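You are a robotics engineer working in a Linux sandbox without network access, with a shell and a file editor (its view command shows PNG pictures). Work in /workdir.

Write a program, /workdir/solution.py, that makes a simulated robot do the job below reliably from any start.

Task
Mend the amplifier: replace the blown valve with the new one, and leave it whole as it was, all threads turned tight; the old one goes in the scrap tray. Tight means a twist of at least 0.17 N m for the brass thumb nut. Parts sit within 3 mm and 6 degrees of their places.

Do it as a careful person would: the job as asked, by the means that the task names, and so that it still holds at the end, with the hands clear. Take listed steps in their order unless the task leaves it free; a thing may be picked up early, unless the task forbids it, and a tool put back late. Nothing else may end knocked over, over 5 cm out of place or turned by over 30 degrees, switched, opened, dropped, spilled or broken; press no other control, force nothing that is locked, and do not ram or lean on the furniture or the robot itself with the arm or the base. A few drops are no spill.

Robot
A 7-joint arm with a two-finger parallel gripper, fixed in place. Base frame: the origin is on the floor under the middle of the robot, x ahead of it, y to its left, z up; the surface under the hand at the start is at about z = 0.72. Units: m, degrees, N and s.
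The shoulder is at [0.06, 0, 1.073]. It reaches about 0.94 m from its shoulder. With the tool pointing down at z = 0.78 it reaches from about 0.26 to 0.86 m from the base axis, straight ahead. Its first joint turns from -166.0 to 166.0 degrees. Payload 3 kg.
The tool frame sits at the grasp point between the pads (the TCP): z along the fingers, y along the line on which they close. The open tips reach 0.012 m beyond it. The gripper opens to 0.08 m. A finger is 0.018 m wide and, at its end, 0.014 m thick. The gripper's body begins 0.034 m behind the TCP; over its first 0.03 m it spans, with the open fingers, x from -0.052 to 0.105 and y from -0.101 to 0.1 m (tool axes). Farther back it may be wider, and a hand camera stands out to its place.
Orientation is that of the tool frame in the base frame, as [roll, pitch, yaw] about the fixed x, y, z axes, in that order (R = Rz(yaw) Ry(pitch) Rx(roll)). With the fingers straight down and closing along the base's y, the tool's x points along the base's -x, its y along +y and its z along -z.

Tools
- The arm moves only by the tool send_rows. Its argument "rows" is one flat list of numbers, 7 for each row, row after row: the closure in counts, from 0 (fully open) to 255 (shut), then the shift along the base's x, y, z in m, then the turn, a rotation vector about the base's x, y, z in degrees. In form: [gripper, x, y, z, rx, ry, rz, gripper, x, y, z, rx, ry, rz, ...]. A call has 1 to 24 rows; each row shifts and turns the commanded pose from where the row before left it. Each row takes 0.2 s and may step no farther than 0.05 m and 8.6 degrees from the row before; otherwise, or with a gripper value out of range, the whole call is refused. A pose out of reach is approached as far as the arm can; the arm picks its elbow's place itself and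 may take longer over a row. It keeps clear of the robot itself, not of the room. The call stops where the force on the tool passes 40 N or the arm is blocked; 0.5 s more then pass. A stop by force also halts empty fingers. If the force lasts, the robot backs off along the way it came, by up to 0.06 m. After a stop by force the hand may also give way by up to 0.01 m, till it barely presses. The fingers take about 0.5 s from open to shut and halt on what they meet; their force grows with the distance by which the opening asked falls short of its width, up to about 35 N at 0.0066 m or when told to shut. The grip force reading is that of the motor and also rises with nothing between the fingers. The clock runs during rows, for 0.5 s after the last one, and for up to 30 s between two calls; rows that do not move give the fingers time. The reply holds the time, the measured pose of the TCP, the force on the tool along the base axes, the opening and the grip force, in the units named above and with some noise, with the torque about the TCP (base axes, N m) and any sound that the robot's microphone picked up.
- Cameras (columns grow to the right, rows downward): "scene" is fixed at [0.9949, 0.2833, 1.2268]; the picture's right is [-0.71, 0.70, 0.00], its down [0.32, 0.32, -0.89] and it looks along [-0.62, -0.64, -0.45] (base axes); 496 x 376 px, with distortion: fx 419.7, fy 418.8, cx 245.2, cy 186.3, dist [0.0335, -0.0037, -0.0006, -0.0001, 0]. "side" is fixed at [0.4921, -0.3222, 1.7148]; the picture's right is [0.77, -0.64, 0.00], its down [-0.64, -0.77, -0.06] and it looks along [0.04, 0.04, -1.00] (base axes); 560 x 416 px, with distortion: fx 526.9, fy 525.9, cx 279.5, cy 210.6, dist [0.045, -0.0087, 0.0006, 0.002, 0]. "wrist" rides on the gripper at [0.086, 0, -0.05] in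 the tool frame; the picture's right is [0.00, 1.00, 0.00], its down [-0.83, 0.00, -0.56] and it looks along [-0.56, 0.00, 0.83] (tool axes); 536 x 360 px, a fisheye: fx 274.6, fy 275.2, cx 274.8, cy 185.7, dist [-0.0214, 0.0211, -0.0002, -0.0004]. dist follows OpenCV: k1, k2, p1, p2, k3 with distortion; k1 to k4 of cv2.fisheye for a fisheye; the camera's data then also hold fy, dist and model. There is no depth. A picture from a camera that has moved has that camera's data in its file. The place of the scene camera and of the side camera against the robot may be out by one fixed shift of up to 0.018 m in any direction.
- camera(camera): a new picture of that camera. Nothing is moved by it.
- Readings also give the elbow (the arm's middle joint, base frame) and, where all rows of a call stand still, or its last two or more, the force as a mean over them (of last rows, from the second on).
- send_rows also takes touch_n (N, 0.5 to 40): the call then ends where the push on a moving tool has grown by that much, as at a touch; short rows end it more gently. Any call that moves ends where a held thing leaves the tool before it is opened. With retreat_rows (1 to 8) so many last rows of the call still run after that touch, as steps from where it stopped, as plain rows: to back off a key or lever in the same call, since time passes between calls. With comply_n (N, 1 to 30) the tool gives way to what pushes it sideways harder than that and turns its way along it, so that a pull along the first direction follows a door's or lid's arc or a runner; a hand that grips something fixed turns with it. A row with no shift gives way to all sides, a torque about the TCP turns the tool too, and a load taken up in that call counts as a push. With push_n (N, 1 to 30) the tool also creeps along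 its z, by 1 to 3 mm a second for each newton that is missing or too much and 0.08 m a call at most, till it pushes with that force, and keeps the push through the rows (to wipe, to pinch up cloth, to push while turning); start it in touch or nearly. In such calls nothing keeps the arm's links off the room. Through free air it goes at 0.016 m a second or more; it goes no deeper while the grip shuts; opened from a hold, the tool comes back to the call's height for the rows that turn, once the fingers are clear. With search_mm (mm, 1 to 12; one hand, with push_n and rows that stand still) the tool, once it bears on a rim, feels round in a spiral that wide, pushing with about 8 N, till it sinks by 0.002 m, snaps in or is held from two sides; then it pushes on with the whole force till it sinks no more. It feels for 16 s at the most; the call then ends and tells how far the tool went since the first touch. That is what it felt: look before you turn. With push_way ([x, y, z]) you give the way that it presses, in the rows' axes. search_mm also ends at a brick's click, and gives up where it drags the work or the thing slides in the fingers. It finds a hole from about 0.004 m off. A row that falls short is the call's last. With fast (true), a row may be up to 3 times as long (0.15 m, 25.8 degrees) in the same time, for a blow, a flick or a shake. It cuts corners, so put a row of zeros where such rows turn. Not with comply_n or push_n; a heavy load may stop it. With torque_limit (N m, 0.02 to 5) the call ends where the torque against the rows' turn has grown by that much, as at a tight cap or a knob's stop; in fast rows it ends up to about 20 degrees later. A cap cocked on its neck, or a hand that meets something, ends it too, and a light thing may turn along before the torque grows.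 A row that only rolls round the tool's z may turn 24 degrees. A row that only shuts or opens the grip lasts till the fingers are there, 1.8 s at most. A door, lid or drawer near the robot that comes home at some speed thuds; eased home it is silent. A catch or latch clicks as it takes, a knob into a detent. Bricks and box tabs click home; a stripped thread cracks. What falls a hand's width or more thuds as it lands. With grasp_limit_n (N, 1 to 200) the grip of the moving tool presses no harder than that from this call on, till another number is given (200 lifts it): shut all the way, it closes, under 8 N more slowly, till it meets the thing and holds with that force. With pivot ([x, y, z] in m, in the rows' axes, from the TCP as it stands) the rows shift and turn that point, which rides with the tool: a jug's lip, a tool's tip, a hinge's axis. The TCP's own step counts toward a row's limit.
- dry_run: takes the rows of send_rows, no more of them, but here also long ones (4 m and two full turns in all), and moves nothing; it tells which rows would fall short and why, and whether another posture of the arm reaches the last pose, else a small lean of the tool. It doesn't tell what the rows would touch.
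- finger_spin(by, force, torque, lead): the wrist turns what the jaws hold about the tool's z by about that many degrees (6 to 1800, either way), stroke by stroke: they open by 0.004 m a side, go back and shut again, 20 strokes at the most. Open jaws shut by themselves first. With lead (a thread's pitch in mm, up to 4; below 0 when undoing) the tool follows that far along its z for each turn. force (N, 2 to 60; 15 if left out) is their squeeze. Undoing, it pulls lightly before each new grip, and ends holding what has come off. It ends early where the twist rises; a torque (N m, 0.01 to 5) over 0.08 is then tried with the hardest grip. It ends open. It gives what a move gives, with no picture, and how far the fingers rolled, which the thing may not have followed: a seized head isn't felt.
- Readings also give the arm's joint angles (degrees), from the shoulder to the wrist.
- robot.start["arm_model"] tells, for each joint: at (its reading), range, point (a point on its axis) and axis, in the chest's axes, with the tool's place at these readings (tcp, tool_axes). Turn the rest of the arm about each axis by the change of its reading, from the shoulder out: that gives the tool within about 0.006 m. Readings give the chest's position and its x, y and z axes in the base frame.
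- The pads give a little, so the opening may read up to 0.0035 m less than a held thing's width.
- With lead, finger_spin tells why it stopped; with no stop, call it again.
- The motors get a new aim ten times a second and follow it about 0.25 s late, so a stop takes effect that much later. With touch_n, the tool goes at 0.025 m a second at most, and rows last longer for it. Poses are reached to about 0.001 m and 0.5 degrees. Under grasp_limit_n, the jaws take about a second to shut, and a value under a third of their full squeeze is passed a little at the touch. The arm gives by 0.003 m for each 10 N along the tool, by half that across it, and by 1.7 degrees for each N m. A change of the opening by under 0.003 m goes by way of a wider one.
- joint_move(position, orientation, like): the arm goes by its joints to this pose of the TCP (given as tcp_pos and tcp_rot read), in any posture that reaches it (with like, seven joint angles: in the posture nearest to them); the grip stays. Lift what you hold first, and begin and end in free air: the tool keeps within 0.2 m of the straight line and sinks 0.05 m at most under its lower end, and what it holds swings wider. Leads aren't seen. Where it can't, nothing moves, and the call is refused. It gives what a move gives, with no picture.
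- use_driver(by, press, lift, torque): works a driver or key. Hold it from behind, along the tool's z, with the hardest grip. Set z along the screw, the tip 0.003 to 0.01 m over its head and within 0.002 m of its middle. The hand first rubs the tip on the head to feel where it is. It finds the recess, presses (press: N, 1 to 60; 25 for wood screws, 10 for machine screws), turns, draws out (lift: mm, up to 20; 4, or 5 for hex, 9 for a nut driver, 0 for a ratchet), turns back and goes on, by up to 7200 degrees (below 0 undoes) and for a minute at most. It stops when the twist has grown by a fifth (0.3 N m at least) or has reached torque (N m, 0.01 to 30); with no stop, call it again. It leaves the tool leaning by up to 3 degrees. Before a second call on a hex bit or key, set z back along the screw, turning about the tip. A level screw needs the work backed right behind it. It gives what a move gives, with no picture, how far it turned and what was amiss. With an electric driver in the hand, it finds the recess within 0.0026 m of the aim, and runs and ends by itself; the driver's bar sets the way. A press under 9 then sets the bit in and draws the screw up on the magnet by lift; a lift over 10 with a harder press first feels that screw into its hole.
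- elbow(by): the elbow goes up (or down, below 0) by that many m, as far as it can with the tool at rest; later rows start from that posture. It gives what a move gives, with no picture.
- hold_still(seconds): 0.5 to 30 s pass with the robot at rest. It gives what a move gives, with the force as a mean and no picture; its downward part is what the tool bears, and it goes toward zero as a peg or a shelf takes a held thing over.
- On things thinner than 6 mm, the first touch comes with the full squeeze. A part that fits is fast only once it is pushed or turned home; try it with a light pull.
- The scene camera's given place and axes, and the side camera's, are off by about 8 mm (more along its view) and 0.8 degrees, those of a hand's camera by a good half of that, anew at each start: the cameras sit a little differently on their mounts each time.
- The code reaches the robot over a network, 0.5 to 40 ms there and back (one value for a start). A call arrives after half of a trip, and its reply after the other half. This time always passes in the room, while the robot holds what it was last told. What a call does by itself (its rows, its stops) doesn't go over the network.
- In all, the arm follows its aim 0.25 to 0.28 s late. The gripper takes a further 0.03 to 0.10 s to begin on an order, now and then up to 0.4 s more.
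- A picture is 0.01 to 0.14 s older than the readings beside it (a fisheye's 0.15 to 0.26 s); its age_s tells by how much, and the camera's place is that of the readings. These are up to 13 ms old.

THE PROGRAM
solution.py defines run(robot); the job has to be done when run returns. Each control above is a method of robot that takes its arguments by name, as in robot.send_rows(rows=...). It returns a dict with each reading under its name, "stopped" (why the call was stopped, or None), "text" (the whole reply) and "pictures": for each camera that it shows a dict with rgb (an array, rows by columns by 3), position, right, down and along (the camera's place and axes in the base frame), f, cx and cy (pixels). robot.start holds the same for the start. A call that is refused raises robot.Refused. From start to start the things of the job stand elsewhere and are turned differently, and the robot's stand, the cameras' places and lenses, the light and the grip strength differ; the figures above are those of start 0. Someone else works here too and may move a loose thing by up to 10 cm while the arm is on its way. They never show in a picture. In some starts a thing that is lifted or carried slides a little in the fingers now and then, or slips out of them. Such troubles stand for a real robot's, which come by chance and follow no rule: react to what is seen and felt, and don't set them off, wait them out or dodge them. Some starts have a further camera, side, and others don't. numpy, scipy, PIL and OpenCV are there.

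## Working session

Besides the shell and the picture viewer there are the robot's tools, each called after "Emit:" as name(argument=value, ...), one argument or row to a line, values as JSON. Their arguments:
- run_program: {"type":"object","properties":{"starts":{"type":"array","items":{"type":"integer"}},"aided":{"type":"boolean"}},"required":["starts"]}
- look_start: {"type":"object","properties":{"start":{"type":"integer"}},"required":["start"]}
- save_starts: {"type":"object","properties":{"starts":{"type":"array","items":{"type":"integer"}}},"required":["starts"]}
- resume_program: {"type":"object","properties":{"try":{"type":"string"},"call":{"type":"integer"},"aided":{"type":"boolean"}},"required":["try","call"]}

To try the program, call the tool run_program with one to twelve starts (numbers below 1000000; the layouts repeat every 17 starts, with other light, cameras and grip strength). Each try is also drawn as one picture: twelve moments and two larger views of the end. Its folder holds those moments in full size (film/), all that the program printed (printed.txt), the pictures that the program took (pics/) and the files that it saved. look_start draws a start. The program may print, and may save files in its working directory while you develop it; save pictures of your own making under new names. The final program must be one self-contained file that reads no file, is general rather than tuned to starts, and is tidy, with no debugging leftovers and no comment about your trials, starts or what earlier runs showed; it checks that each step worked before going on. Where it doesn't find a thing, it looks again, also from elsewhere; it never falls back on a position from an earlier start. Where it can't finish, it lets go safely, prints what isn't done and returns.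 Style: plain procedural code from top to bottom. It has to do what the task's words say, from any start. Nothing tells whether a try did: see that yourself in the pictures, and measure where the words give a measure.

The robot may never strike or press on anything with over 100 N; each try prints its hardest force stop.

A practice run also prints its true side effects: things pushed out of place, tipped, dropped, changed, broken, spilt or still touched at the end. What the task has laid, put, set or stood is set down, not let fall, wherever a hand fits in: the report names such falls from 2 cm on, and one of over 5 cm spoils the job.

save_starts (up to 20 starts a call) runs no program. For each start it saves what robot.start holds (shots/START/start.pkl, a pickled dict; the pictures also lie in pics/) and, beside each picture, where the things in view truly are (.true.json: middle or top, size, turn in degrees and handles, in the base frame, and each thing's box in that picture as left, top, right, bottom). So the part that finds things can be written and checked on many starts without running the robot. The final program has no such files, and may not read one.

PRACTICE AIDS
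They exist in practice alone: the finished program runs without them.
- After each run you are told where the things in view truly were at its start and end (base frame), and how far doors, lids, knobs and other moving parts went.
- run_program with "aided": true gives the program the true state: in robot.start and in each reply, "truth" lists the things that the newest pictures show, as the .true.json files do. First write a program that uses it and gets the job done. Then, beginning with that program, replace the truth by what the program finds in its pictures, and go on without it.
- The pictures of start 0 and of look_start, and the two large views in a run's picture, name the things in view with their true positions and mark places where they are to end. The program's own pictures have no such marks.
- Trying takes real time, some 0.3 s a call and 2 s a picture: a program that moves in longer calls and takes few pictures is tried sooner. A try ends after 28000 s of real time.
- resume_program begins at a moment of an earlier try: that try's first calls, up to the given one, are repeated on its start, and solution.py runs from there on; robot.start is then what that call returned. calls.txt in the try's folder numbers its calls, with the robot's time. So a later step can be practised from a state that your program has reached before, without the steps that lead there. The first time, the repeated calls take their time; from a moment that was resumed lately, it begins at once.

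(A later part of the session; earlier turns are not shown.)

```bash
cd /workdir && cat src/a_head.py src/b_motion.py
```

```text
"""Replace the blown valve of the amplifier and close the amplifier again."""

from collections import Counter
from itertools import product

import cv2
import numpy as np
from scipy import ndimage, optimize
from scipy.spatial.transform import Rotation

SHOULDER = np.array([0.06, 0.0, 1.073])
LENS = np.array([0.086, 0.0, -0.05])
GAZE = np.array([-0.562, 0.0, 0.827])
UP = np.array([0.0, 0.0, 1.0])
TABLE = 0.72

# The amplifier's frame lies on the table under the cage: x along the cage, y to the back.
DECK = 0.048
SOCKET = -0.044
SEATS = {"left nut": np.array([-0.106, 0.0, DECK + 0.002]), "right nut": np.array([0.106, 0.0, DECK + 0.002]),
         "cage": np.array([0.0, 0.0, DECK]), "shield": np.array([SOCKET, 0.0, DECK]),
         "blown valve": np.array([SOCKET, 0.0, DECK + 0.001]), "new valve": np.array([SOCKET, 0.0, DECK + 0.001])}

# Solids are rounded upright blocks: middle x and y, half sizes x and y, corner radius, bottom, top.
SOLIDS = {
    "amplifier": [(0.0, 0.036, 0.13, 0.074, 0.0, 0.0, DECK),
                  (0.04, -0.045, 0.035, 0.007, 0.0, 0.012, 0.036),
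                  (-0.062, 0.078, 0.037, 0.016, 0.0, DECK, 0.112),
                  (-0.062, 0.078, 0.028, 0.028, 0.0, DECK, 0.10),
                  (0.032, 0.078, 0.028, 0.016, 0.0, DECK, 0.098),
                  (0.032, 0.078, 0.02, 0.026, 0.0, DECK, 0.09),
                  (0.1, 0.08, 0.0, 0.0, 0.015, DECK, 0.103),
                  (0.004, 0.0, 0.0, 0.0, 0.011, DECK, 0.122),
                  (0.044, 0.0, 0.0, 0.0, 0.011, DECK, 0.122),
                  (SOCKET, 0.0, 0.0, 0.0, 0.013, DECK, 0.064),
                  (-0.106, 0.0, 0.0, 0.0, 0.003, DECK, 0.064),
                  (0.106, 0.0, 0.0, 0.0, 0.003, DECK, 0.064)],
    "cage": [(0.0, 0.0, 0.066, 0.026, 0.0, 0.0, 0.088), (0.0, 0.0, 0.12, 0.014, 0.0, 0.0, 0.002)],
    "shield": [(0.0, 0.0, 0.0, 0.0, 0.015, 0.0, 0.062)],
    "valve": [(0.0, 0.0, 0.0, 0.0, 0.011, 0.0, 0.056)],
    "nut": [(0.0, 0.0, 0.0, 0.0, 0.012, 0.0045, 0.014), (0.0, 0.0, 0.0, 0.0, 0.006, 0.0, 0.0045)],
    "tray": [(0.0, 0.0, 0.065, 0.05, 0.0, 0.0, 0.004),
             (0.0, 0.048, 0.065, 0.002, 0.0, 0.0, 0.028), (0.0, -0.048, 0.065, 0.002, 0.0, 0.0, 0.028),
             (0.063, 0.0, 0.002, 0.05, 0.0, 0.0, 0.028), (-0.063, 0.0, 0.002, 0.05, 0.0, 0.0, 0.028)],
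    "holder": [(0.0, 0.0, 0.04, 0.04, 0.0, 0.0, 0.008), (0.0, 0.0, 0.023, 0.023, 0.0, 0.0, 0.026)],
}

# For each kind of part: the height of the grip, the width there, the opening beforehand, the squeeze, the lift that frees it.
GRIPS = {"nut": (0.017, 0.0235, 0.04, 200.0, 0.035), "cage": (0.072, 0.052, 0.08, 200.0, 0.095),
         "shield": (0.049, 0.0297, 0.05, 200.0, 0.07), "valve": (0.044, 0.0212, 0.044, 15.0, 0.04)}

# The lean of the hand that grips a thing to tip it up.
ASLANT = 48.0

# How high a part catches when it misses its seat, and how high a nut stands when it is free of its thread.
RIM = 0.016
THREAD = 0.0065

# Half the length of a pad's stroke along a nut, and how far a leaning pad's middle is from the TCP at the nut's height.
STROKE = 0.0085
PAD_MIDDLE = 0.0023

state = {}
world = {}


class Trouble(Exception):
    """A step did not work."""


def attempt(action, *arguments):
    """Do something; false, with the reason printed, if it went wrong."""
    try:
        action(*arguments)
    except (Trouble, state["robot"].Refused) as trouble:
        print(f"Trouble: {trouble}.")
        return False
    return True


# ---------------------------------------------------------------- geometry

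def wrap(angle, around=0.0):
    return (angle - around + 180.0) % 360.0 - 180.0 + around


def heading(angle):
    return np.array([np.cos(np.radians(angle)), np.sin(np.radians(angle)), 0.0])


def direction(vector):
    return np.degrees(np.arctan2(vector[1], vector[0]))


def bearing(point):
    return direction(point - SHOULDER)


def at_height(point, z):
    return np.array([point[0], point[1], z])


def apart(one, other):
    return np.hypot(one[0] - other[0], one[1] - other[1])


def attitude(yaw, lean=0.0):
    """Fingers down, camera facing along yaw; the hand leans that way by lean."""
    return Rotation.from_euler("ZY", [yaw, lean + 180.0], degrees=True)


def backward(yaw, lean):
    return np.sin(np.radians(lean)) * heading(yaw) + np.cos(np.radians(lean)) * UP


def kind(name):
    return name.split()[-1]


def thing(at, yaw=0.0, lying=False, inverted=False):
    """A place: the middle of the underside, and the turn (if lying, the way its top points)."""
    return {"at": np.array(at, float), "yaw": float(yaw), "lying": lying, "inverted": inverted}


def local(place, points):
    """Points given in the frame of a place, in the base frame."""
    axes = np.array([heading(place["yaw"]), heading(place["yaw"] + 90.0), UP])
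    return place["at"] + np.asarray(points, float) @ axes


def within(place, points):
    """Points given in the base frame, in the frame of a place."""
    axes = np.array([heading(place["yaw"]), heading(place["yaw"] + 90.0), UP])
    return (np.asarray(points) - place["at"]) @ axes.T


def on_amplifier(x, y, z):
    return local(world["amplifier"], (x, y, z))


def size(name):
    """A part's radius, if it is round, and its height."""
    return SOLIDS[kind(name)][0][4], SOLIDS[kind(name)][0][6]


def own_frame(name, place):
    """Origin and axes of the frame in which a thing stands upright on its foot."""
    radius, height = size(name)
    along, across = heading(place["yaw"]), heading(place["yaw"] + 90.0)
    if place["lying"]:
        return place["at"] - height / 2 * along + radius * UP, np.array([-UP, across, along])
    if place["inverted"]:
        return place["at"] + height * UP, np.array([-along, across, -UP])
    return place["at"], np.array([along, across, UP])


def placed(name, place, points):
    """Points given in a thing's own frame, in the base frame."""
    origin, axes = own_frame(name, place)
    return origin + points @ axes


def moved_by(place, shift, turn=0.0):
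    return dict(place, at=place["at"] + shift, yaw=place["yaw"] + turn)


def distance_to(name, place, points):
    """How far each point is from a thing; below zero inside it."""
    origin, axes = own_frame(name, place)
    inner = (points - origin) @ axes.T
    x, y, z = inner[..., 0:1], inner[..., 1:2], inner[..., 2:3]
    cx, cy, half_x, half_y, radius, bottom, top = np.array(SOLIDS[kind(name)]).T
    dx, dy = np.abs(x - cx) - half_x, np.abs(y - cy) - half_y
    side = np.hypot(np.maximum(dx, 0), np.maximum(dy, 0)) + np.minimum(np.maximum(dx, dy), 0) - radius
    over = np.maximum(bottom - z, z - top)
    return (np.hypot(np.maximum(side, 0), np.maximum(over, 0)) + np.minimum(np.maximum(side, over), 0)).min(axis=-1)


def support(name, points):
    """The height at which a thing would rest over each point: on the table, or on the flat top of another."""
    height = np.full(np.shape(points)[:-1], TABLE)
    for other, place in world.items():
        inner = within(place, points)
        for x, y, half_x, half_y, _, _, top in SOLIDS[kind(other)] if other != name else []:
            over = (np.abs(inner[..., 0] - x) < half_x) & (np.abs(inner[..., 1] - y) < half_y) & (min(half_x, half_y) > 0.012)
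            height = np.where(over, np.maximum(height, place["at"][2] + top), height)
    return height


# ---------------------------------------------------------------- room for the hand and the arm

def loft(sections, step):
    """Points on a body given by sections (distance behind the TCP, x from, x to, y from, y to)."""
    sections = np.array(sections)
    points = []
    for back in np.linspace(sections[0, 0], sections[-1, 0], int(np.ptp(sections[:, 0]) / step) + 2):
        x0, x1, y0, y1 = (np.interp(back, sections[:, 0], sections[:, i]) for i in range(1, 5))
        xs, ys = np.linspace(x0, x1, int((x1 - x0) / step) + 2), np.linspace(y0, y1, int((y1 - y0) / step) + 2)
        points += [(x, y, -back) for x in xs for y in ys if back == sections[0, 0] or x in (x0, x1) or y in (y0, y1)]
    return np.array(points)


FINGER = loft([(-0.012, -0.009, 0.009, 0.0, 0.014), (0.008, -0.009, 0.009, 0.0, 0.016), (0.037, -0.011, 0.011, 0.0, 0.027)], 0.008)
PALM = np.vstack([loft([(0.037, -0.018, 0.018, -0.101, 0.101), (0.07, -0.026, 0.026, -0.101, 0.101), (0.1, -0.032, 0.032, -0.098, 0.098)], 0.012),
                  loft([(0.045, -0.052, -0.02, -0.022, 0.022), (0.09, -0.052, -0.02, -0.022, 0.022)], 0.012),
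                  loft([(0.043, 0.075, 0.097, -0.022, 0.022), (0.055, 0.07, 0.108, -0.022, 0.022), (0.085, 0.03, 0.11, -0.022, 0.022)], 0.012),
                  loft([(0.1, -0.045, 0.045, -0.045, 0.045), (0.2, -0.055, 0.055, -0.055, 0.055)], 0.025)])


def clearance(point, yaw, lean, width, skip=(), load=None, above=0.0):
    """The least gap between the things on the table and what is above a height of the hand and its load."""
    finger = FINGER + (0.0, width / 2, 0.0)
    parts = [PALM, finger, finger * (1.0, -1.0, 1.0)] + ([] if load is None else [load])
    turn = attitude(yaw, lean)
    points = turn.apply(np.vstack(parts)) + point
    points = points[points[:, 2] > above]
    gap = (turn.apply(PALM) + point)[:, 2].min() - TABLE
    for name, place in world.items():
        if name not in skip and apart(place["at"], point) < 0.45:
            gap = min(gap, distance_to(name, place, points).min())
    return gap


def wrist_yaw(point, yaw):
    """The same yaw, written so that it lies in the range of the last joint."""
    return wrap(yaw, bearing(point) + 45.0)


def arm_shape(point, yaw, lean):
    """About how far the arm stretches to its wrist, and how far the wrist is bent in the arm's plane."""
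    back = backward(yaw, lean)
    wrist = point + 0.207 * back - SHOULDER
    along = wrist @ back
    span = np.hypot(along, np.linalg.norm(wrist - along * back) - 0.088)
    tilt = np.arctan2(back @ heading(direction(wrist)), back[2])
    rise = np.arctan2(wrist[2] + 0.088 * np.sin(tilt), np.hypot(*wrist[:2]) - 0.088 * np.cos(tilt))
    forearm = rise - np.arccos(np.clip((0.0476 + span ** 2) / (0.7856 * span), -1.0, 1.0))
    return span, 78.0 + np.degrees(forearm + tilt)


def arm_room(point, yaw, lean):
    """About the degrees left to the nearest limit of the arm: its stretch or a wrist joint's stop."""
    span, bend = arm_shape(point, yaw, lean)
    return min(2000.0 * (0.716 - span), bend + 30.0, 164.0 - abs(wrap(yaw - bearing(point) - 45.0)))


# ---------------------------------------------------------------- moving the arm

def note(reply):
    turn = Rotation.from_euler("xyz", reply["tcp_rot"], degrees=True)
    yaw = direction(turn.apply([0.0, 1.0, 0.0])) - 90.0
    back = turn.apply([0.0, 0.0, -1.0])
    tcp = np.array(reply["tcp_pos"])
    state.update(reply=reply, tcp=tcp, turn=turn, width=reply["gripper_width"], yaw=wrist_yaw(tcp, yaw),
                 lean=np.degrees(np.arctan2(back @ heading(yaw), back[2])),
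                 snapped=state.get("snapped") or "heard: snap" in reply["text"])
    return reply


def row(shift=(0.0, 0.0, 0.0), turn=(0.0, 0.0, 0.0), width=None):
    """One row; a width, once given, holds for all later rows."""
    if width is not None:
        state["closure"] = float(np.clip(255.0 * (1.0 - width / 0.08), 0.0, 255.0))
    return [state["closure"], *shift, *turn]


def flat(rows):
    return [float(value) for one in rows for value in one]


def send(rows, **options):
    """Run the rows; true if they all ran."""
    for first in range(0, len(rows), 24):
        reply = note(state["robot"].send_rows(rows=flat(rows[first:first + 24]), **options))
        if reply["stopped"] or "out of reach" in reply["text"]:
            return False
    return True


def path_rows(poses, step=0.045, swing=8.0, pause=2):
    """Rows that lead from the present pose through poses given as (point, yaw, lean), with a pause at each."""
    rows = []
    point, yaw, lean, turn = state["tcp"], state["yaw"], state["lean"], state["turn"]
    for goal, goal_yaw, goal_lean in poses:
        goal_yaw = wrist_yaw(goal, goal_yaw)
        count = int(max(1, np.ceil(np.linalg.norm(goal - point) / step),
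                        np.ceil(np.hypot(goal_yaw - yaw, goal_lean - lean) / swing)))
        askew = (turn * attitude(yaw, lean).inv()).as_rotvec()
        for part in np.arange(1, count + 1) / count:
            after = Rotation.from_rotvec(askew * (1 - part)) * attitude(yaw + part * (goal_yaw - yaw), lean + part * (goal_lean - lean))
            change = (after * turn.inv()).as_rotvec(degrees=True)
            rows.append(row((goal - point) / count, change * min(1.0, (swing + 0.5) / (np.linalg.norm(change) + 1e-9))))
            turn = after
        rows += [row()] * pause
        point, yaw, lean = goal, goal_yaw, goal_lean
    return rows


def shift_rows(by, turn=(0.0, 0.0, 0.0), step=0.045, swing=8.0):
    count = int(max(1, np.ceil(np.linalg.norm(by) / step), np.ceil(np.linalg.norm(turn) / swing)))
    return [row(np.asarray(by) / count, np.asarray(turn) / count)] * count


def shift(by, turn=(0.0, 0.0, 0.0), step=0.045, swing=8.0, **options):
    return send(shift_rows(by, turn, step, swing), **options)


def move(point, yaw, lean, step=0.045, **options):
    return send(path_rows([(point, yaw, lean)], step, pause=1), **options)


def settle(point, yaw, lean, within=0.0005):
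    """Take out what the last move left of its error."""
    for _ in range(4):
        miss = point - state["tcp"]
        angle = (attitude(yaw, lean) * state["turn"].inv()).as_rotvec(degrees=True)
        if np.linalg.norm(miss) < within and np.linalg.norm(angle) < 0.4:
            return
        gain = 1.0 if np.linalg.norm(miss) > 0.0015 else 0.7
        if not send(shift_rows(gain * miss, gain * angle) + [row()]):
            raise Trouble("the hand is held up")


def jaws(width, force=200.0):
    send([row(width=width)], grasp_limit_n=force)


def force_now():
    """The mean force on the tool at rest."""
    send([row()] * 3)
    return np.array(state["reply"].get("mean force", state["reply"]["contact_force"]))


def touch_down(depth, force=2.5):
    """Sink slowly; true if something was met."""
    return not shift((0.0, 0.0, -depth), step=0.0012, touch_n=force)


def between(start, goal):
    (point, yaw, lean), (end, end_yaw, end_lean) = start, goal
    yaw, end_yaw = wrist_yaw(point, yaw), wrist_yaw(end, end_yaw)
    count = int(max(np.linalg.norm(end - point) / 0.02, abs(end_yaw - yaw) / 10.0, abs(end_lean - lean) / 8.0)) + 1
    return [(point + part * (end - point), yaw + part * (end_yaw - yaw), lean + part * (end_lean - lean))
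            for part in np.arange(count + 1) / count]


def leg_gap(start, goal, width, load):
    """The least clearance between two poses; below zero also where the arm cannot follow."""
    poses = between(start, goal)
    if min(arm_room(*pose) for pose in poses) < min(0.0, arm_room(*start) - 2.0):
        return -1.0
    return min(clearance(*pose, width, (), load) for pose in poses)


def ways_to(goal, load):
    """Ways to a pose, the lowest first: up, across and down. A straight wrist may flip, so upright crossings go before it."""
    point, yaw, lean = state["tcp"], state["yaw"], state["lean"]
    safe = TABLE + 0.09 + (0.02 if load is None else max(0.0, -attitude(*goal[1:]).apply(load)[:, 2].min() - 0.015))
    if apart(point, goal[0]) < 0.01 and abs(wrap(goal[1] - yaw)) < 3.0 and abs(goal[2] - lean) < 3.0:
        yield [goal]
    last_resorts = []
    for eased in (0.0, 8.0, 16.0):
        first, last = (min(0.0, one + eased) if one < 0.0 else one for one in (lean, goal[2]))
        for height in max(min(point[2], goal[0][2]), safe) + np.arange(0.0, 0.25, 0.015):
            leave, arrive = (at_height(p, max(p[2], height)) for p in (point, goal[0]))
            inner = [p - max(0.0, apart(p, SHOULDER) - 0.62) * heading(bearing(p)) for p in (leave, arrive)]
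            direct = [(leave, yaw, first), (arrive, goal[1], last), goal]
            if min(arm_shape(*pose)[1] for pose in between(*direct[:2])) > 15.0:
                yield direct
            else:
                last_resorts.append(direct)
            yield [direct[0], (inner[0], yaw, 0.0), (inner[1], goal[1], 0.0), *direct[1:]]
    yield from last_resorts


def take_way(point, yaw, lean):
    """Go to a pose, if there is a way; only its first and last legs may pass close to things."""
    width, load = max(state["width"], 0.08 * (1.0 - state["closure"] / 255.0)), state.get("load")
    start, goal = (state["tcp"], state["yaw"], state["lean"]), (point, yaw, lean)
    leaving, arriving = (min(0.02, clearance(*pose, width, (), load)) - 0.003 for pose in (start, goal))
    for way in ways_to(goal, load):
        needs = [leaving] + [0.02] * (len(way) - 2) + [arriving] if len(way) > 1 else [min(leaving, arriving)]
        legs = list(zip([start] + way, way))
        if any(leg_gap(*leg, width, load) < need for leg, need in zip(legs, needs)):
            continue
        way = [end for begin, end in legs if np.linalg.norm(end[0] - begin[0]) > 1e-4 or end[1:] != begin[1:]] or [goal]
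        if "would fall short" in state["robot"].dry_run(rows=flat(path_rows(way, 0.3, 40.0, 0))):
            continue
        if not send(path_rows(way, 0.045 if load is None else 0.03) + [row()]):
            raise Trouble("the hand was stopped on its way")
        return True
    return False


def high_point(angle):
    return at_height(SHOULDER + 0.48 * heading(angle), 1.05)


def unwind():
    """Take the hand high over the table, and there bring the arm back to its plain posture."""
    angle = bearing(state["tcp"])
    if any(take_way(high_point(angle), angle, lean) for lean in (0.0, -20.0, -35.0, -50.0)):
        note(state["robot"].joint_move(position=high_point(angle).tolist(), orientation=attitude(angle).as_euler("xyz", degrees=True).tolist(),
                                       like=[float(angle), -10.0, 0.0, 125.0, 0.0, 60.0, -45.0]))


def travel(point, yaw, lean=0.0):
    """Go to a pose; an arm that has wound itself up unwinds first."""
    joints = state["reply"]["joint angles"]
    if "load" not in state and (abs(joints[2]) > 60.0 or (joints[5] < 0.0 and abs(joints[4]) > 100.0)):
        unwind()
    if not take_way(point, yaw, lean):
        unwind()
        if not take_way(point, yaw, lean):
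            raise Trouble("there is no clear way for the hand")
```

```bash
cd /workdir && cat src/c_camera.py src/d_fit.py
```

```text
# ---------------------------------------------------------------- the wrist camera

def ramp(value, low, high):
    return np.clip((value - low) / (high - low), 0.0, 1.0)


def blur(image, sigma):
    return cv2.GaussianBlur(image, (0, 0), sigma)


def camera_pose(picture, mount=None):
    """Place and axes of the camera, with the error of its mount taken out."""
    mount = state["mount"] if mount is None else mount
    return picture["position"] + picture["axes"] @ mount[:3], picture["axes"] @ Rotation.from_rotvec(mount[3:]).as_matrix()


def stretch(picture, angle):
    k, square = picture["dist"], angle * angle
    return 1.0 + square * (k[0] + square * (k[1] + square * (k[2] + square * k[3])))


def project(picture, points, mount=None):
    lens, axes = camera_pose(picture, mount)
    seen = (np.asarray(points) - lens) @ axes
    off = np.hypot(seen[..., 0], seen[..., 1]) + 1e-12
    angle = np.minimum(np.arctan2(off, seen[..., 2]), 1.5)
    flat_view = seen[..., :2] * (angle * stretch(picture, angle) / off)[..., None]
    return flat_view * (picture["f"], picture["fy"]) + (picture["cx"], picture["cy"])


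def sample(image, pixels):
    """The image's values at a table of pixels; zero outside it."""
    return cv2.remap(image, np.ascontiguousarray(pixels, np.float32), None, cv2.INTER_LINEAR)


def paint(mask, pixels, value, margin):
    hull = cv2.convexHull(np.round(pixels).astype(np.int32))
    cv2.fillConvexPoly(mask, hull, value)
    cv2.polylines(mask, [hull], True, value, 2 * margin + 1)


def colour_layers(colour):
    """Layers that tell, from 0 to 1, what each pixel looks like; colours count from the table's green."""
    logs = np.log(blur(colour, 1.0) + 4.0)
    warm, cool = logs[..., 0] - logs[..., 1], logs[..., 2] - logs[..., 1]
    if "tint" not in state:
        green = (warm + cool < -0.1) & (warm < 0.1) & (cool > -0.45) & (logs[..., 1] > 4.0)
        state["tint"] = [float(np.median(one[green])) for one in (warm, cool, logs[..., 1])]
    warm, cool = warm - state["tint"][0], cool - state["tint"][1]
    grey = colour.mean(axis=2)
    detail = blur(np.abs(blur(grey, 0.9) - blur(grey, 1.8)) / (blur(grey, 4.0) + 20.0), 1.5)
    busy = ramp(detail - 1.5 * np.percentile(detail, 30), 0.002, 0.014)
    table = ramp(0.17 - np.hypot(np.maximum(warm, -0.6 * warm), 0.7 * cool), 0.0, 0.06) * (1.0 - busy)
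    red, yellow = ramp(warm + cool, 0.45, 0.75), ramp(-cool - 0.5 * warm, 0.3, 0.55)
    wood = ramp(0.25 - np.hypot(warm - 0.42, cool + 0.28), 0.0, 0.1)
    bare = table * ramp(logs[..., 1] - state["tint"][2], -0.55, -0.35) * (1.0 - ramp(blur(warm + cool, 1.5), 0.06, 0.12))
    return {"red": red, "yellow": yellow, "wood": wood, "bare": bare,
            "grey": (1.0 - table) * (1.0 - np.maximum(np.maximum(red, yellow), wood))}


def edge_layers(colour):
    """Images in which outlines are steps, and the way in which edges run (as twice their angle)."""
    smooth = blur(colour, 0.7)
    red, green, blue = (smooth[..., i] * np.exp(-tint) for i, tint in enumerate((state["tint"][0], 0.0, state["tint"][1])))
    level = blur(smooth.mean(axis=2), 5.0) + 20.0
    steps = {"red": (red - green) / level, "yellow": (green - blue) / level, "any": np.log(smooth + 20.0)}
    down, across = np.gradient(blur(steps["any"], 0.6), axis=(0, 1))
    power = (across ** 2 + down ** 2).sum(axis=2)
    grain = np.dstack([(across ** 2 - down ** 2).sum(axis=2), 2.0 * (across * down).sum(axis=2)])
    return {"steps": steps, "grain": blur(grain / (power + 8.0 * np.percentile(power, 30) + 2e-4)[..., None], 0.8)}


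def prepared(taken):
    picture = dict(taken)
    left, _, right = np.linalg.svd(np.array([taken["right"], taken["down"], taken["along"]]).T)
    colour = taken["rgb"].astype(np.float32)
    picture.update(colour_layers(colour), axes=left @ right)
    picture.update(edge_layers(colour))
    rows, columns = np.indices(colour.shape[:2])
    mask = (np.hypot(columns - taken["cx"], rows - taken["cy"]) < 1.05 * taken["f"]).astype(np.float32)
    finger = np.vstack([FINGER, [(0.012, 0.035, -0.045), (0.012, -0.012, -0.045)]]) + (0.0, state["width"] / 2, 0.0)
    for part in [finger, finger * (1.0, -1.0, 1.0)] + ([state["load"]] if "load" in state else []):
        paint(mask, project(picture, state["turn"].apply(part) + state["tcp"]), 0.0, 8)
    picture["open"] = cv2.erode(mask, np.ones((5, 5)), borderValue=0.0)
    return picture


def take_picture():
    return prepared(state["robot"].camera(camera="wrist")["pictures"]["wrist"])


def viewpoint(point, yaw, lean, distance):
    """Where the TCP is when the camera has the point before it at this distance."""
    return point - attitude(yaw, lean).apply(LENS + distance * GAZE)


def hidden(lens, points, scene):
    """Which points lie behind the things of the scene."""
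    way = (lens - points) / np.linalg.norm(lens - points, axis=1, keepdims=True)
    probes = points[:, None] + way[:, None] * np.arange(0.004, 0.12, 0.007)[:, None]
    gaps = [distance_to(name, place, probes).min(axis=1) for name, place in scene.items() if apart(place["at"], points[0]) < 0.35]
    return np.min(gaps + [np.ones(len(points))], axis=0) < -0.0008


def look_at(point, yaw, lean, distance, name=None):
    """A picture of the point from about this side, or from the nearest side with room, and with a view of the named thing."""
    others = {other: place for other, place in world.items() if name not in (None, other)}
    choices = []
    for turn, tip, more in product(range(-120, 121, 15), (0, -10, 10, -20, 20), (0.0, 0.03, 0.06, 0.1)):
        tcp = viewpoint(point, yaw + turn, lean + tip, distance + more)
        blocked = hidden(tcp + attitude(yaw + turn, lean + tip).apply(LENS), point[None], others)[0]
        choices.append((abs(turn) + 1.5 * abs(tip) + 600.0 * more + 80.0 * blocked, (tcp, yaw + turn, lean + tip)))
    for _, pose in sorted(choices, key=lambda one: one[0]):
        if pose[0][2] > TABLE + 0.03 and arm_room(*pose) > 15.0 and clearance(*pose, state["width"], (), state.get("load")) > 0.02:
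            travel(*pose)
            return take_picture()
    raise Trouble("there is no room to look")


# ---------------------------------------------------------------- fitting shapes to pictures

def lathe(profile):
    """Corners of a round body given by (radius, height) pairs."""
    return np.array([radius * heading(angle) + z * UP for radius, z in profile for angle in range(0, 360, 12)])


def block(xs, ys, zs):
    return np.array([(x, y, z) for x in xs for y in ys for z in zs])


def ball(radius, step):
    return radius * lathe([(np.cos(angle), np.sin(angle)) for angle in np.radians(np.arange(-90, 91, step))])


def rounded(xs, ys, zs, radius):
    return (block(*[(low + radius, high - radius) for low, high in (xs, ys, zs)])[:, None] + ball(radius, 30)[::2]).reshape(-1, 3)


DOME = ball(0.0107, 12) + 0.0425 * UP
SHIELD_HOLE = lathe([(0.0063, 0.062)])

# For each kind of thing: the layer that shows it, the image in which its outline is a step, and its convex bodies.
LOOKS = {
    "amplifier": ("red", "red", [rounded((-0.1298, 0.1298), (-0.0386, 0.1106), (0.005, 0.0475), 0.004)]),
    "cage": ("grey", "any", [block((-0.066, 0.066), (-0.026, 0.026), (0.0, 0.088)), block((-0.12, 0.12), (-0.014, 0.014), (0.0, 0.002))]),
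    "shield": ("grey", "any", [lathe([(0.015, 0.0), (0.015, 0.062)]), lathe([(0.015, 0.062)]), lathe([(0.015, 0.0)])]),
    "valve": ("grey", "any", [np.vstack([lathe([(0.01, 0.007), (0.0108, 0.008)]), DOME]), DOME]),
    "nut": ("yellow", "yellow", [lathe([(0.0126, 0.005), (0.0126, 0.0135)]), lathe([(0.0065, 0.0), (0.0065, 0.0045)])]),
    "tray": ("yellow", "yellow", [rounded((-0.064, 0.064), (-0.049, 0.049), (0.0, 0.028), 0.004)]),
    "holder": ("wood", "any", [block((-0.04, 0.04), (-0.04, 0.04), (0.0, 0.008)), block((-0.023, 0.023), (-0.023, 0.023), (0.008, 0.026))]),
}
LARGE = ("amplifier", "cage", "tray")

# The heights at which a standing thing is sought, and the range and step of the turns that are tried.
SLICES = {"amplifier": [0.03], "cage": [0.002, 0.03, 0.07], "tray": [0.016], "holder": [0.02], "nut": [0.008],
          "valve": [0.012, 0.028, 0.046], "shield": [0.05, 0.06]}
TURNS = {"amplifier": (360, 6), "cage": (180, 6), "tray": (180, 10), "holder": (90, 10)}


def riders(name, place):
    """The parts that now sit on the amplifier, each at its seat."""
    return {part: thing(local(place, SEATS[part]), place["yaw"]) for part in state["fitted"] if name == "amplifier"}


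def free_pixels(picture, name, level):
    """The part of a picture that the hand leaves free, and the known things that could hide this one at a level or pass for it."""
    mask, layer = picture["open"].copy(), LOOKS[kind(name)][0]
    spread = np.linspace(-1.0, 1.0, 5)
    for other, place in world.items():
        for x, y, half_x, half_y, radius, bottom, top in SOLIDS[kind(other)] if other != name else []:
            hides = name != "amplifier" and place["at"][2] + top > level + 0.002
            if LOOKS[kind(other)][0] == layer or (hides and (layer == "grey" or name in state["fallen"])):
                corners = block(x + (half_x + radius) * spread, y + (half_y + radius) * spread, (bottom, top))
                paint(mask, project(picture, placed(other, place, corners)), 0.0, 5 if layer == "grey" else 2)
    return mask


def level_map(pictures, masks, layer, grid):
    """A layer's mean over the pictures, at a grid of points."""
    total, weight = 0.0, 0.0
    for picture, mask in zip(pictures, masks):
        pixels = project(picture, grid)
        shown = sample(mask, pixels)
        total, weight = total + shown * sample(picture[layer], pixels), weight + shown
    return total / np.maximum(weight, min(1.5, len(pictures)))


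def square_grid(middle, reach, step):
    steps = np.arange(-round(reach / step), round(reach / step) + 1) * step
    return np.stack([*np.meshgrid(middle[0] + steps, middle[1] + steps, indexing="ij"), np.full((len(steps),) * 2, TABLE)], axis=-1)


def on_table(point):
    return "rim" not in state or cv2.pointPolygonTest(state["rim"], (float(point[0]), float(point[1])), True) > 0.015


def sweep_level(pictures, masks, name, grid, step):
    """Scored places on a level grid: the thing's layer should fill its solids and end around them."""
    layer = LOOKS[kind(name)][0]
    stencil = square_grid((0.0, 0.0), 0.18 if kind(name) in LARGE else 0.06, step)
    poses = [(yaw, False) for yaw in range(0, *TURNS.get(kind(name), (1, 1)))]
    poses += [(yaw, True) for yaw in range(0, 180, 15) if size(name)[0]]
    maps = {z: level_map(pictures, masks, layer, grid + z * UP) for z in SLICES[kind(name)] + [0.012] * poses[-1][1]}
    found = []
    for yaw, lying in poses:
        heights = [0.012] if lying else SLICES[kind(name)]
        gaps = np.array([distance_to(name, thing(TABLE * UP, yaw, lying), stencil + z * UP) for z in heights])
        inside = np.array([ndimage.binary_fill_holes(gap < (0.002 if kind(name) in LARGE else -0.001)) for gap in gaps])
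        outside = (gaps > 0.012) & (gaps < 0.026) & ~inside
        kernels = (inside / inside.sum() - (1.8 if kind(name) in ("valve", "shield") else 1.0) * outside / outside.sum()).astype(np.float32)
        score = sum(cv2.filter2D(maps[z], -1, kernel, borderType=cv2.BORDER_CONSTANT) for z, kernel in zip(heights, kernels))
        peaks = (score == cv2.dilate(score, np.ones((7, 7)))) & (score > 0.15)
        found += [(value, thing(point, yaw, lying)) for value, point in zip(score[peaks], grid[peaks])]
    return found


def sweep(pictures, name, around, reach, count):
    """The likeliest places of a thing on the table; one that has fallen may also rest on another."""
    step = 0.006 if kind(name) in LARGE else 0.003
    grid, found = square_grid(around, reach + 0.05, step), []
    for level in np.unique(support(name, grid)) if name in state["fallen"] else [TABLE]:
        masks = [free_pixels(picture, name, level) for picture in pictures]
        found += sweep_level(pictures, masks, name, grid + (level - TABLE) * UP, step)
    places = []
    for value, place in sorted(found, key=lambda one: -one[0]):
        at = place["at"]
        rivals = [other["at"] for _, other in places if other["lying"] == place["lying"]]
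        if len(rivals) == count or apart(at, around) > reach or not (kind(name) in ("amplifier", "tray") or on_table(at)):
            continue
        taken = any(distance_to(other, world[other], at + 0.015 * UP) < -0.002 for other in world if other != name)
        again = any(np.linalg.norm(at - other) < 0.015 for other in rivals)
        if not taken and not again and at[2] < support(name, at) + 0.003:
            places.append((value, place))
    return places


def outline(picture, name, place, body, scene):
    """Points of a body's outline that the picture shows (in the thing's frame), and the outward way at each."""
    lens = camera_pose(picture)[0]
    rays = placed(name, place, body) - lens
    ring = body[cv2.convexHull((rays[:, :2] / np.maximum(-rays[:, 2:], 0.005)).astype(np.float32), returnPoints=False)[:, 0]]
    ring = np.vstack([ring, ring[:1]])
    run = np.concatenate([[0.0], np.cumsum(np.linalg.norm(np.diff(ring, axis=0), axis=1))])
    marks = np.linspace(0.0, run[-1], int(np.clip(run[-1] / 0.003, 40, 120)), endpoint=False)
    points, ahead = (np.stack([np.interp(marks + more, run, ring[:, i]) for i in range(3)], axis=1) for more in (0.0, 0.001))
    pixels = project(picture, placed(name, place, points))
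    along = project(picture, placed(name, place, ahead)) - pixels
    normals = along[:, ::-1] * (1.0, -1.0) / (np.linalg.norm(along, axis=1, keepdims=True) + 1e-9)
    normals *= np.sign(np.sum(normals * (pixels - pixels.mean(axis=0))))
    shown = (sample(picture["open"], pixels[None])[0] > 0.99) & ~hidden(lens, placed(name, place, points), scene)
    return points[shown], normals[shown]


def outlines(pictures, name, place, only=None):
    """All outlines of a thing, for the amplifier with its nuts, or only one body's: (picture, step image, points, normals)."""
    scene = {**world, name: place, **riders(name, place)}
    _, step_image, own = LOOKS[kind(name)]
    if kind(name) == "valve":
        del scene[name]
        own = own[:1] if place["lying"] else own
    bodies = [(step_image, body) for body in (own if only is None else [only])]
    bodies += [("yellow", LOOKS["nut"][2][0] + SEATS[part]) for part in riders(name, place) if kind(part) == "nut"]
    found = [(picture, layer, *outline(picture, name, place, body, scene)) for picture in pictures for layer, body in bodies]
    return [one for one in found if len(one[2])]


def agreement(pictures, name, place, shifts, only=None):
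    """How well the pictures' edges run along the outline, from -1 to 1, for each shift of the place."""
    total, count = np.zeros(len(shifts)), 10.0
    for picture, _, points, normals in outlines(pictures, name, place, only):
        grain = sample(picture["grain"], project(picture, placed(name, place, points) + shifts[:, None]))
        doubled = np.stack([normals[:, 0] ** 2 - normals[:, 1] ** 2, 2.0 * normals[:, 0] * normals[:, 1]], axis=1)
        total, count = total + np.sum(grain * doubled, axis=(1, 2)), count + len(points)
    return total / count


def valve_ends(pictures, name, place):
    """A lying valve's middle and the way its top points: its pins are stripes along it, its discs stripes across."""
    along, across = np.meshgrid(np.arange(-100, 101) * 0.0005, np.arange(-14, 15) * 0.0005)
    strip = local(place, np.stack([along, across, np.full(along.shape, size(name)[0])], axis=-1))
    stripes, busy = 0.0, 0.0
    for picture in pictures:
        lengthwise, crosswise = (np.mean(slope ** 2, axis=0) for slope in np.gradient(sample(picture["steps"]["any"].mean(axis=2), project(picture, strip))))
        total = lengthwise + crosswise + 0.5 * np.mean(lengthwise + crosswise)
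        stripes, busy = stripes + (lengthwise - crosswise) / total, busy + (lengthwise + crosswise) / total
    choices = []
    for way in (1.0, -1.0):
        for middle in np.arange(-0.014, 0.0141, 0.001):
            mm = 1000.0 * way * (along[0] - middle)
            pattern = np.interp(mm, (-30, -27, -16, -12.5, -10, 4, 7, 14, 17), (0.0, 1.0, 1.0, -1.0, 0.0, 0.0, -1.0, -0.8, 0.0))
            extent = np.interp(np.abs(mm), (6, 12, 27, 31, 35, 36), (-1.0, 1.0, 1.0, -1.0, -1.0, 0.0))
            choices.append((stripes @ pattern + 0.5 * busy @ extent, way, middle))
    _, way, middle = max(choices)
    return thing(place["at"] + middle * heading(place["yaw"]), place["yaw"] + 90.0 * (1.0 - way), True)


def shield_ends(pictures, name, place):
    """Which way a shield's top is: that end has a small hole in a flat face, the other is all open."""
    shifts = block(*[np.arange(-4, 5) * 0.0005] * 2, [0.0])
    holed = agreement(pictures, name, place, shifts, SHIELD_HOLE).max()
    if not place["lying"]:
        return dict(place, inverted=bool(holed < 0.27))
    other = moved_by(place, 0.0, 180.0)
    return place if holed > agreement(pictures, name, other, shifts, SHIELD_HOLE).max() else other


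def snap(pictures, name, place):
    """The place nearby whose outline agrees best with the pictures."""
    steps = np.arange(-0.009, 0.0091, 0.0015)
    on_holder = "holder" in world and kind(name) in ("valve", "nut") and apart(place["at"], world["holder"]["at"]) < 0.07
    turns = np.arange(-2, 3) * 6.0 if place["lying"] else [0.0] if size(name)[0] else np.arange(-2, 3) * 3.0
    choices = []
    for height in TABLE + np.array([0.0, 0.008, 0.017, 0.026]) if on_holder else [place["at"][2]]:
        shifts = steps[:, None] * heading(place["yaw"] + 90.0) if place["lying"] and kind(name) == "valve" else block(*[(1 + on_holder) * steps] * 2, [0.0])
        for turn in turns:
            start = moved_by(place, (height - place["at"][2]) * UP, turn)
            values = agreement(pictures, name, start, shifts)
            choices.append((values.max(), moved_by(start, shifts[values.argmax()])))
    return max(choices, key=lambda one: one[0])


def nearest_steps(picture, layer, pixels, normals, reach):
    """Where the picture has a step near each outline point, and how clear it is."""
    offsets = np.arange(-reach - 1.0, reach + 1.01, 0.5)
    profile = sample(picture["steps"][layer], pixels[:, None] + normals[:, None] * offsets[:, None])
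    slope = profile[:, :-2] - profile[:, 2:]
    slope = np.linalg.norm(slope, axis=2) / 1.7 if layer == "any" else slope
    offsets = offsets[1:-1]
    best = np.clip(np.argmax(slope * np.exp(-0.5 * (offsets / reach) ** 2), axis=1), 1, len(offsets) - 2)
    before, peak, after = (slope[np.arange(len(best)), best + i] for i in (-1, 0, 1))
    between = np.clip(0.5 * (before - after) / np.minimum(before - 2 * peak + after, -1e-6), -1.5, 1.5)
    return pixels + normals * (offsets[best] + 0.5 * between)[:, None], ramp(peak, 0.008, 0.05)


def refine(pictures, name, place, reaches=(3.0, 2.0, 1.5), calibrate=False):
    """Move a place, and the camera's mount if asked, till the outlines lie on the pictures' steps."""
    for reach in reaches:
        marks = [(picture, points, normals, *nearest_steps(picture, layer, project(picture, placed(name, place, points)), normals, reach))
                 for picture, layer, points, normals in outlines(pictures, name, place)]

        def moved(change):
            return moved_by(place, 0.001 * at_height(change, 0.0), 0.5 * change[2])

        def mount(change):
            return state["mount"] + change[3:] * np.repeat([0.001, 0.004], 3) if calibrate else state["mount"]

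        def misses(change):
            return np.concatenate([0.1 * change[:3], mount(change) * np.repeat([100.0, 60.0], 3)] + [
                clear * np.sum((project(picture, placed(name, moved(change), points), mount(change)) - found) * normals, axis=1)
                for picture, points, normals, found, clear in marks])

        change = optimize.least_squares(misses, np.zeros(9 if calibrate else 3), loss="cauchy", f_scale=0.3 * reach, max_nfev=15).x
        place, state["mount"] = moved(change), mount(change)
    return place
```

```bash
cd /workdir && cat src/e_find.py
```

```text
# ---------------------------------------------------------------- finding things

# Pairs of views, as the hand's yaw from the bearing and its lean.
ASKANCE = ((-35.0, 0.0), (35.0, 0.0))
OVERHEAD = ((130.0, 20.0), (185.0, 25.0))


def candidates(pictures, name, around, reach, count):
    """Where the pictures may show a thing, each place with a score, the best first."""
    found = []
    for fill, place in sweep(pictures, name, around, reach, count):
        value, place = snap(pictures, name, place)
        found.append((value + 0.4 * fill, place))
    return sorted(found, key=lambda one: -one[0])


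def fit_of(pictures, name, place):
    return agreement(pictures, name, place, np.zeros((1, 3)))[0]


def high_view(angle):
    travel(high_point(angle), angle, 8.0)
    return take_picture()


def overview(angle):
    """Pictures of the table from high up, around a bearing."""
    return [high_view(angle + turn) for turn in sorted((-24.0, 0.0, 24.0), reverse=bool(bearing(state["tcp"]) > angle))]


def red_bearings():
    """Look round, farther and farther to both sides, and give the bearing of whatever is red on the table."""
    first, grid = bearing(state["tcp"]), square_grid(SHOULDER, 0.85, 0.01) + 0.03 * UP
    for turn in (0.0, -35.0, 35.0, -70.0, 70.0, -105.0, 105.0):
        if abs(first + turn) < 120.0:
            picture = high_view(first + turn) if turn or "amplifier" in world else take_picture()
            red = ndimage.binary_opening(level_map([picture], [picture["open"]], "red", grid) > 0.5, iterations=2)
            labels, count = ndimage.label(red & (np.abs(np.linalg.norm((grid - SHOULDER)[..., :2], axis=-1) - 0.57) < 0.27))
            if count:
                yield float(np.clip(bearing(grid[labels == 1 + np.bincount(labels[labels > 0] - 1).argmax()].mean(axis=0)), -115.0, 115.0))


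def set_amplifier(place):
    world["amplifier"] = place
    world.update(riders("amplifier", place))


def amplifier_view(number):
    aim, turn, distance = [((0.0, 0.02), 90.0, 0.3), ((-0.08, 0.01), 20.0, 0.21), ((0.08, 0.01), 160.0, 0.21)][number]
    return look_at(on_amplifier(*aim, DECK), world["amplifier"]["yaw"] + turn, 10.0, distance)


def find_amplifier():
    """Find the amplifier, and learn from its outline how the camera sits on the hand."""
    for angle in red_bearings():
        state["mount"] = np.zeros(6)
        pictures = overview(angle)
        found = candidates(pictures, "amplifier", SHOULDER + 0.6 * heading(angle), 0.35, 6)
        if not found or found[0][0] < 0.5:
            continue
        set_amplifier(found[0][1])
        pictures += [amplifier_view(number) for number in range(3)]
        set_amplifier(refine(pictures, "amplifier", world["amplifier"], (12.0, 8.0, 5.0, 3.0, 2.0, 1.5), calibrate=True))
        if min(fit_of([one], "amplifier", world["amplifier"]) for one in pictures[3:]) > 0.5:
            return pictures
    raise Trouble("the amplifier was not found")


def check_amplifier():
    """Measure the amplifier's place anew, as it shifts under the work; the more it has, the more looks it gets."""
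    pictures, former = [], world["amplifier"]
    for number in range(3):
        pictures.append(amplifier_view(number))
        tries = [refine(pictures, "amplifier", world["amplifier"], (12.0, 8.0, 5.0, 3.0, 2.0, 1.5)[first:]) for first in range(4)]
        place = max(tries, key=lambda one: fit_of(pictures, "amplifier", one))
        if min(fit_of([one], "amplifier", place) for one in pictures) < 0.5:
            find_amplifier()
            return
        set_amplifier(place)
        if apart(place["at"], former["at"]) < 0.0015 and abs(place["yaw"] - former["yaw"]) < 0.7:
            return


def posture(pictures, name, place):
    """Two more looks, from close by and from opposite sides, tell which way up a round thing is."""
    world[name] = place
    middle = place["at"] + size(name)[0] * UP if place["lying"] else place["at"] + size(name)[1] / 2 * UP
    side = bearing(middle) + 90.0 if not place["lying"] else place["yaw"] + 90.0 * (kind(name) == "valve")
    sides = sorted((side, side + 180.0), key=lambda yaw: abs(wrist_yaw(middle, yaw) - state["yaw"]))
    low = kind(name) == "nut" or (name == "shield" and place["lying"])
    close = [look_at(middle, yaw, -12.0 if low else 0.0, 0.14 if name == "shield" else 0.125, name) for yaw in sides]
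    if kind(name) == "valve":
        return valve_ends(close, name, snap(pictures + close, name, place)[1])
    choices = [place]
    if kind(name) == "nut":
        choices = [thing(place["at"], inverted=inverted) for inverted in (False, True)] + [thing(place["at"], yaw, True) for yaw in range(0, 360, 30)]
    _, place = max((snap(pictures + close, name, one) for one in choices), key=lambda one: one[0])
    place = refine(pictures + close, name, place)
    return shield_ends(close, name, place) if name == "shield" else place


def inspect(name, around, views=ASKANCE):
    """Look for a thing near a point, in two views; true if it was found."""
    large = kind(name) in ("cage", "tray", "holder")
    for _ in range(3):
        aim = around + 0.025 * UP
        pictures = [look_at(aim, bearing(aim) + turn, lean, 0.26 if large else 0.18 + 0.001 * lean) for turn, lean in views]
        found = candidates(pictures, name, around, 0.15, 3)
        if not found or found[0][0] < 0.45:
            return False
        place = found[0][1]
        if apart(place["at"], around) > 0.035:
            around = place["at"]
            continue
        former = world.get(name, place)["yaw"]
        place = posture(pictures, name, place) if place["lying"] or kind(name) in ("nut", "shield") else refine(pictures, name, place)
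        if not place["lying"]:
            place["yaw"] = former if size(name)[0] else wrap(2.0 * place["yaw"], 2.0 * former) / 2.0
        world[name] = place
        return True
    return False


def search_places(name):
    """Where to look for a loose thing, and how: where it was last known, where wider looks suggest, and behind the amplifier."""
    if name in world:
        last = world[name]["at"]
        yield last, ASKANCE
        yield last, OVERHEAD
    for turn in (0.0, -40.0, 40.0):
        world.pop(name, None)
        pictures = overview(bearing(world["amplifier"]["at"]) + turn)
        spots = [place["at"] for _, place in candidates(pictures, name, world["amplifier"]["at"], 0.55, 3)]
        spots += [world["holder"]["at"]] if kind(name) == "valve" and "holder" in world else []
        yield from ((spot, ASKANCE) for spot in spots if apart(spot, SHOULDER) < 0.95)
        if not turn:
            yield from ((on_amplifier(x, 0.08, 0.0), OVERHEAD) for x in (-0.12, 0.12))


def find(name):
    state["unsure"].add(name)
    if not any(inspect(name, spot, views) for spot, views in search_places(name)):
        raise Trouble(f"the {name} was not found")
    state["unsure"].remove(name)


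def confirm(name):
    """A last look: has the thing stayed where it was? A place that was doubted and then found again is trusted."""
    pictures, at = [take_picture()], world[name]["at"]
    value, place = snap(pictures, name, world[name])
    doubtful = value < 0.2 or (fit_of(pictures, name, world[name]) < 0.6 * value and apart(place["at"], at) > 0.004)
    doubted = state["doubted"].pop(name, None)
    if doubtful and (doubted is None or apart(doubted, at) > 0.003):
        state["unsure"].add(name)
        state["doubted"][name] = at
        raise Trouble(f"the {name} is not where it was")


def map_table(pictures):
    """Note how far each point of the table is from anything that is not bare table."""
    grid = square_grid(world["amplifier"]["at"], 0.65, 0.01)
    bare = np.max([blur(level_map([picture], [picture["open"]], "bare", grid), 0.7) for picture in pictures], axis=0) > 0.4
    room = 0.01 * ndimage.distance_transform_edt(ndimage.binary_closing(bare))
    labels = ndimage.label(room > 0.015)[0]
    top = grid[labels == 1 + np.bincount(labels[labels > 0] - 1).argmax()]
    state.update(table=(grid, room), rim=cv2.convexHull(top[:, :2].astype(np.float32)))


def survey(_):
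    pictures = find_amplifier()
    map_table(pictures)
    for name in ("tray", "holder", "new valve"):
        found = candidates(pictures, name, world["amplifier"]["at"], 0.5, 3)
        if found and found[0][0] > (0.5 if name == "new valve" else 0.65):
            world[name] = found[0][1]
    if "new valve" not in world and "holder" in world:
        world["new valve"] = thing(world["holder"]["at"])
    find("new valve")
    find("tray")
```

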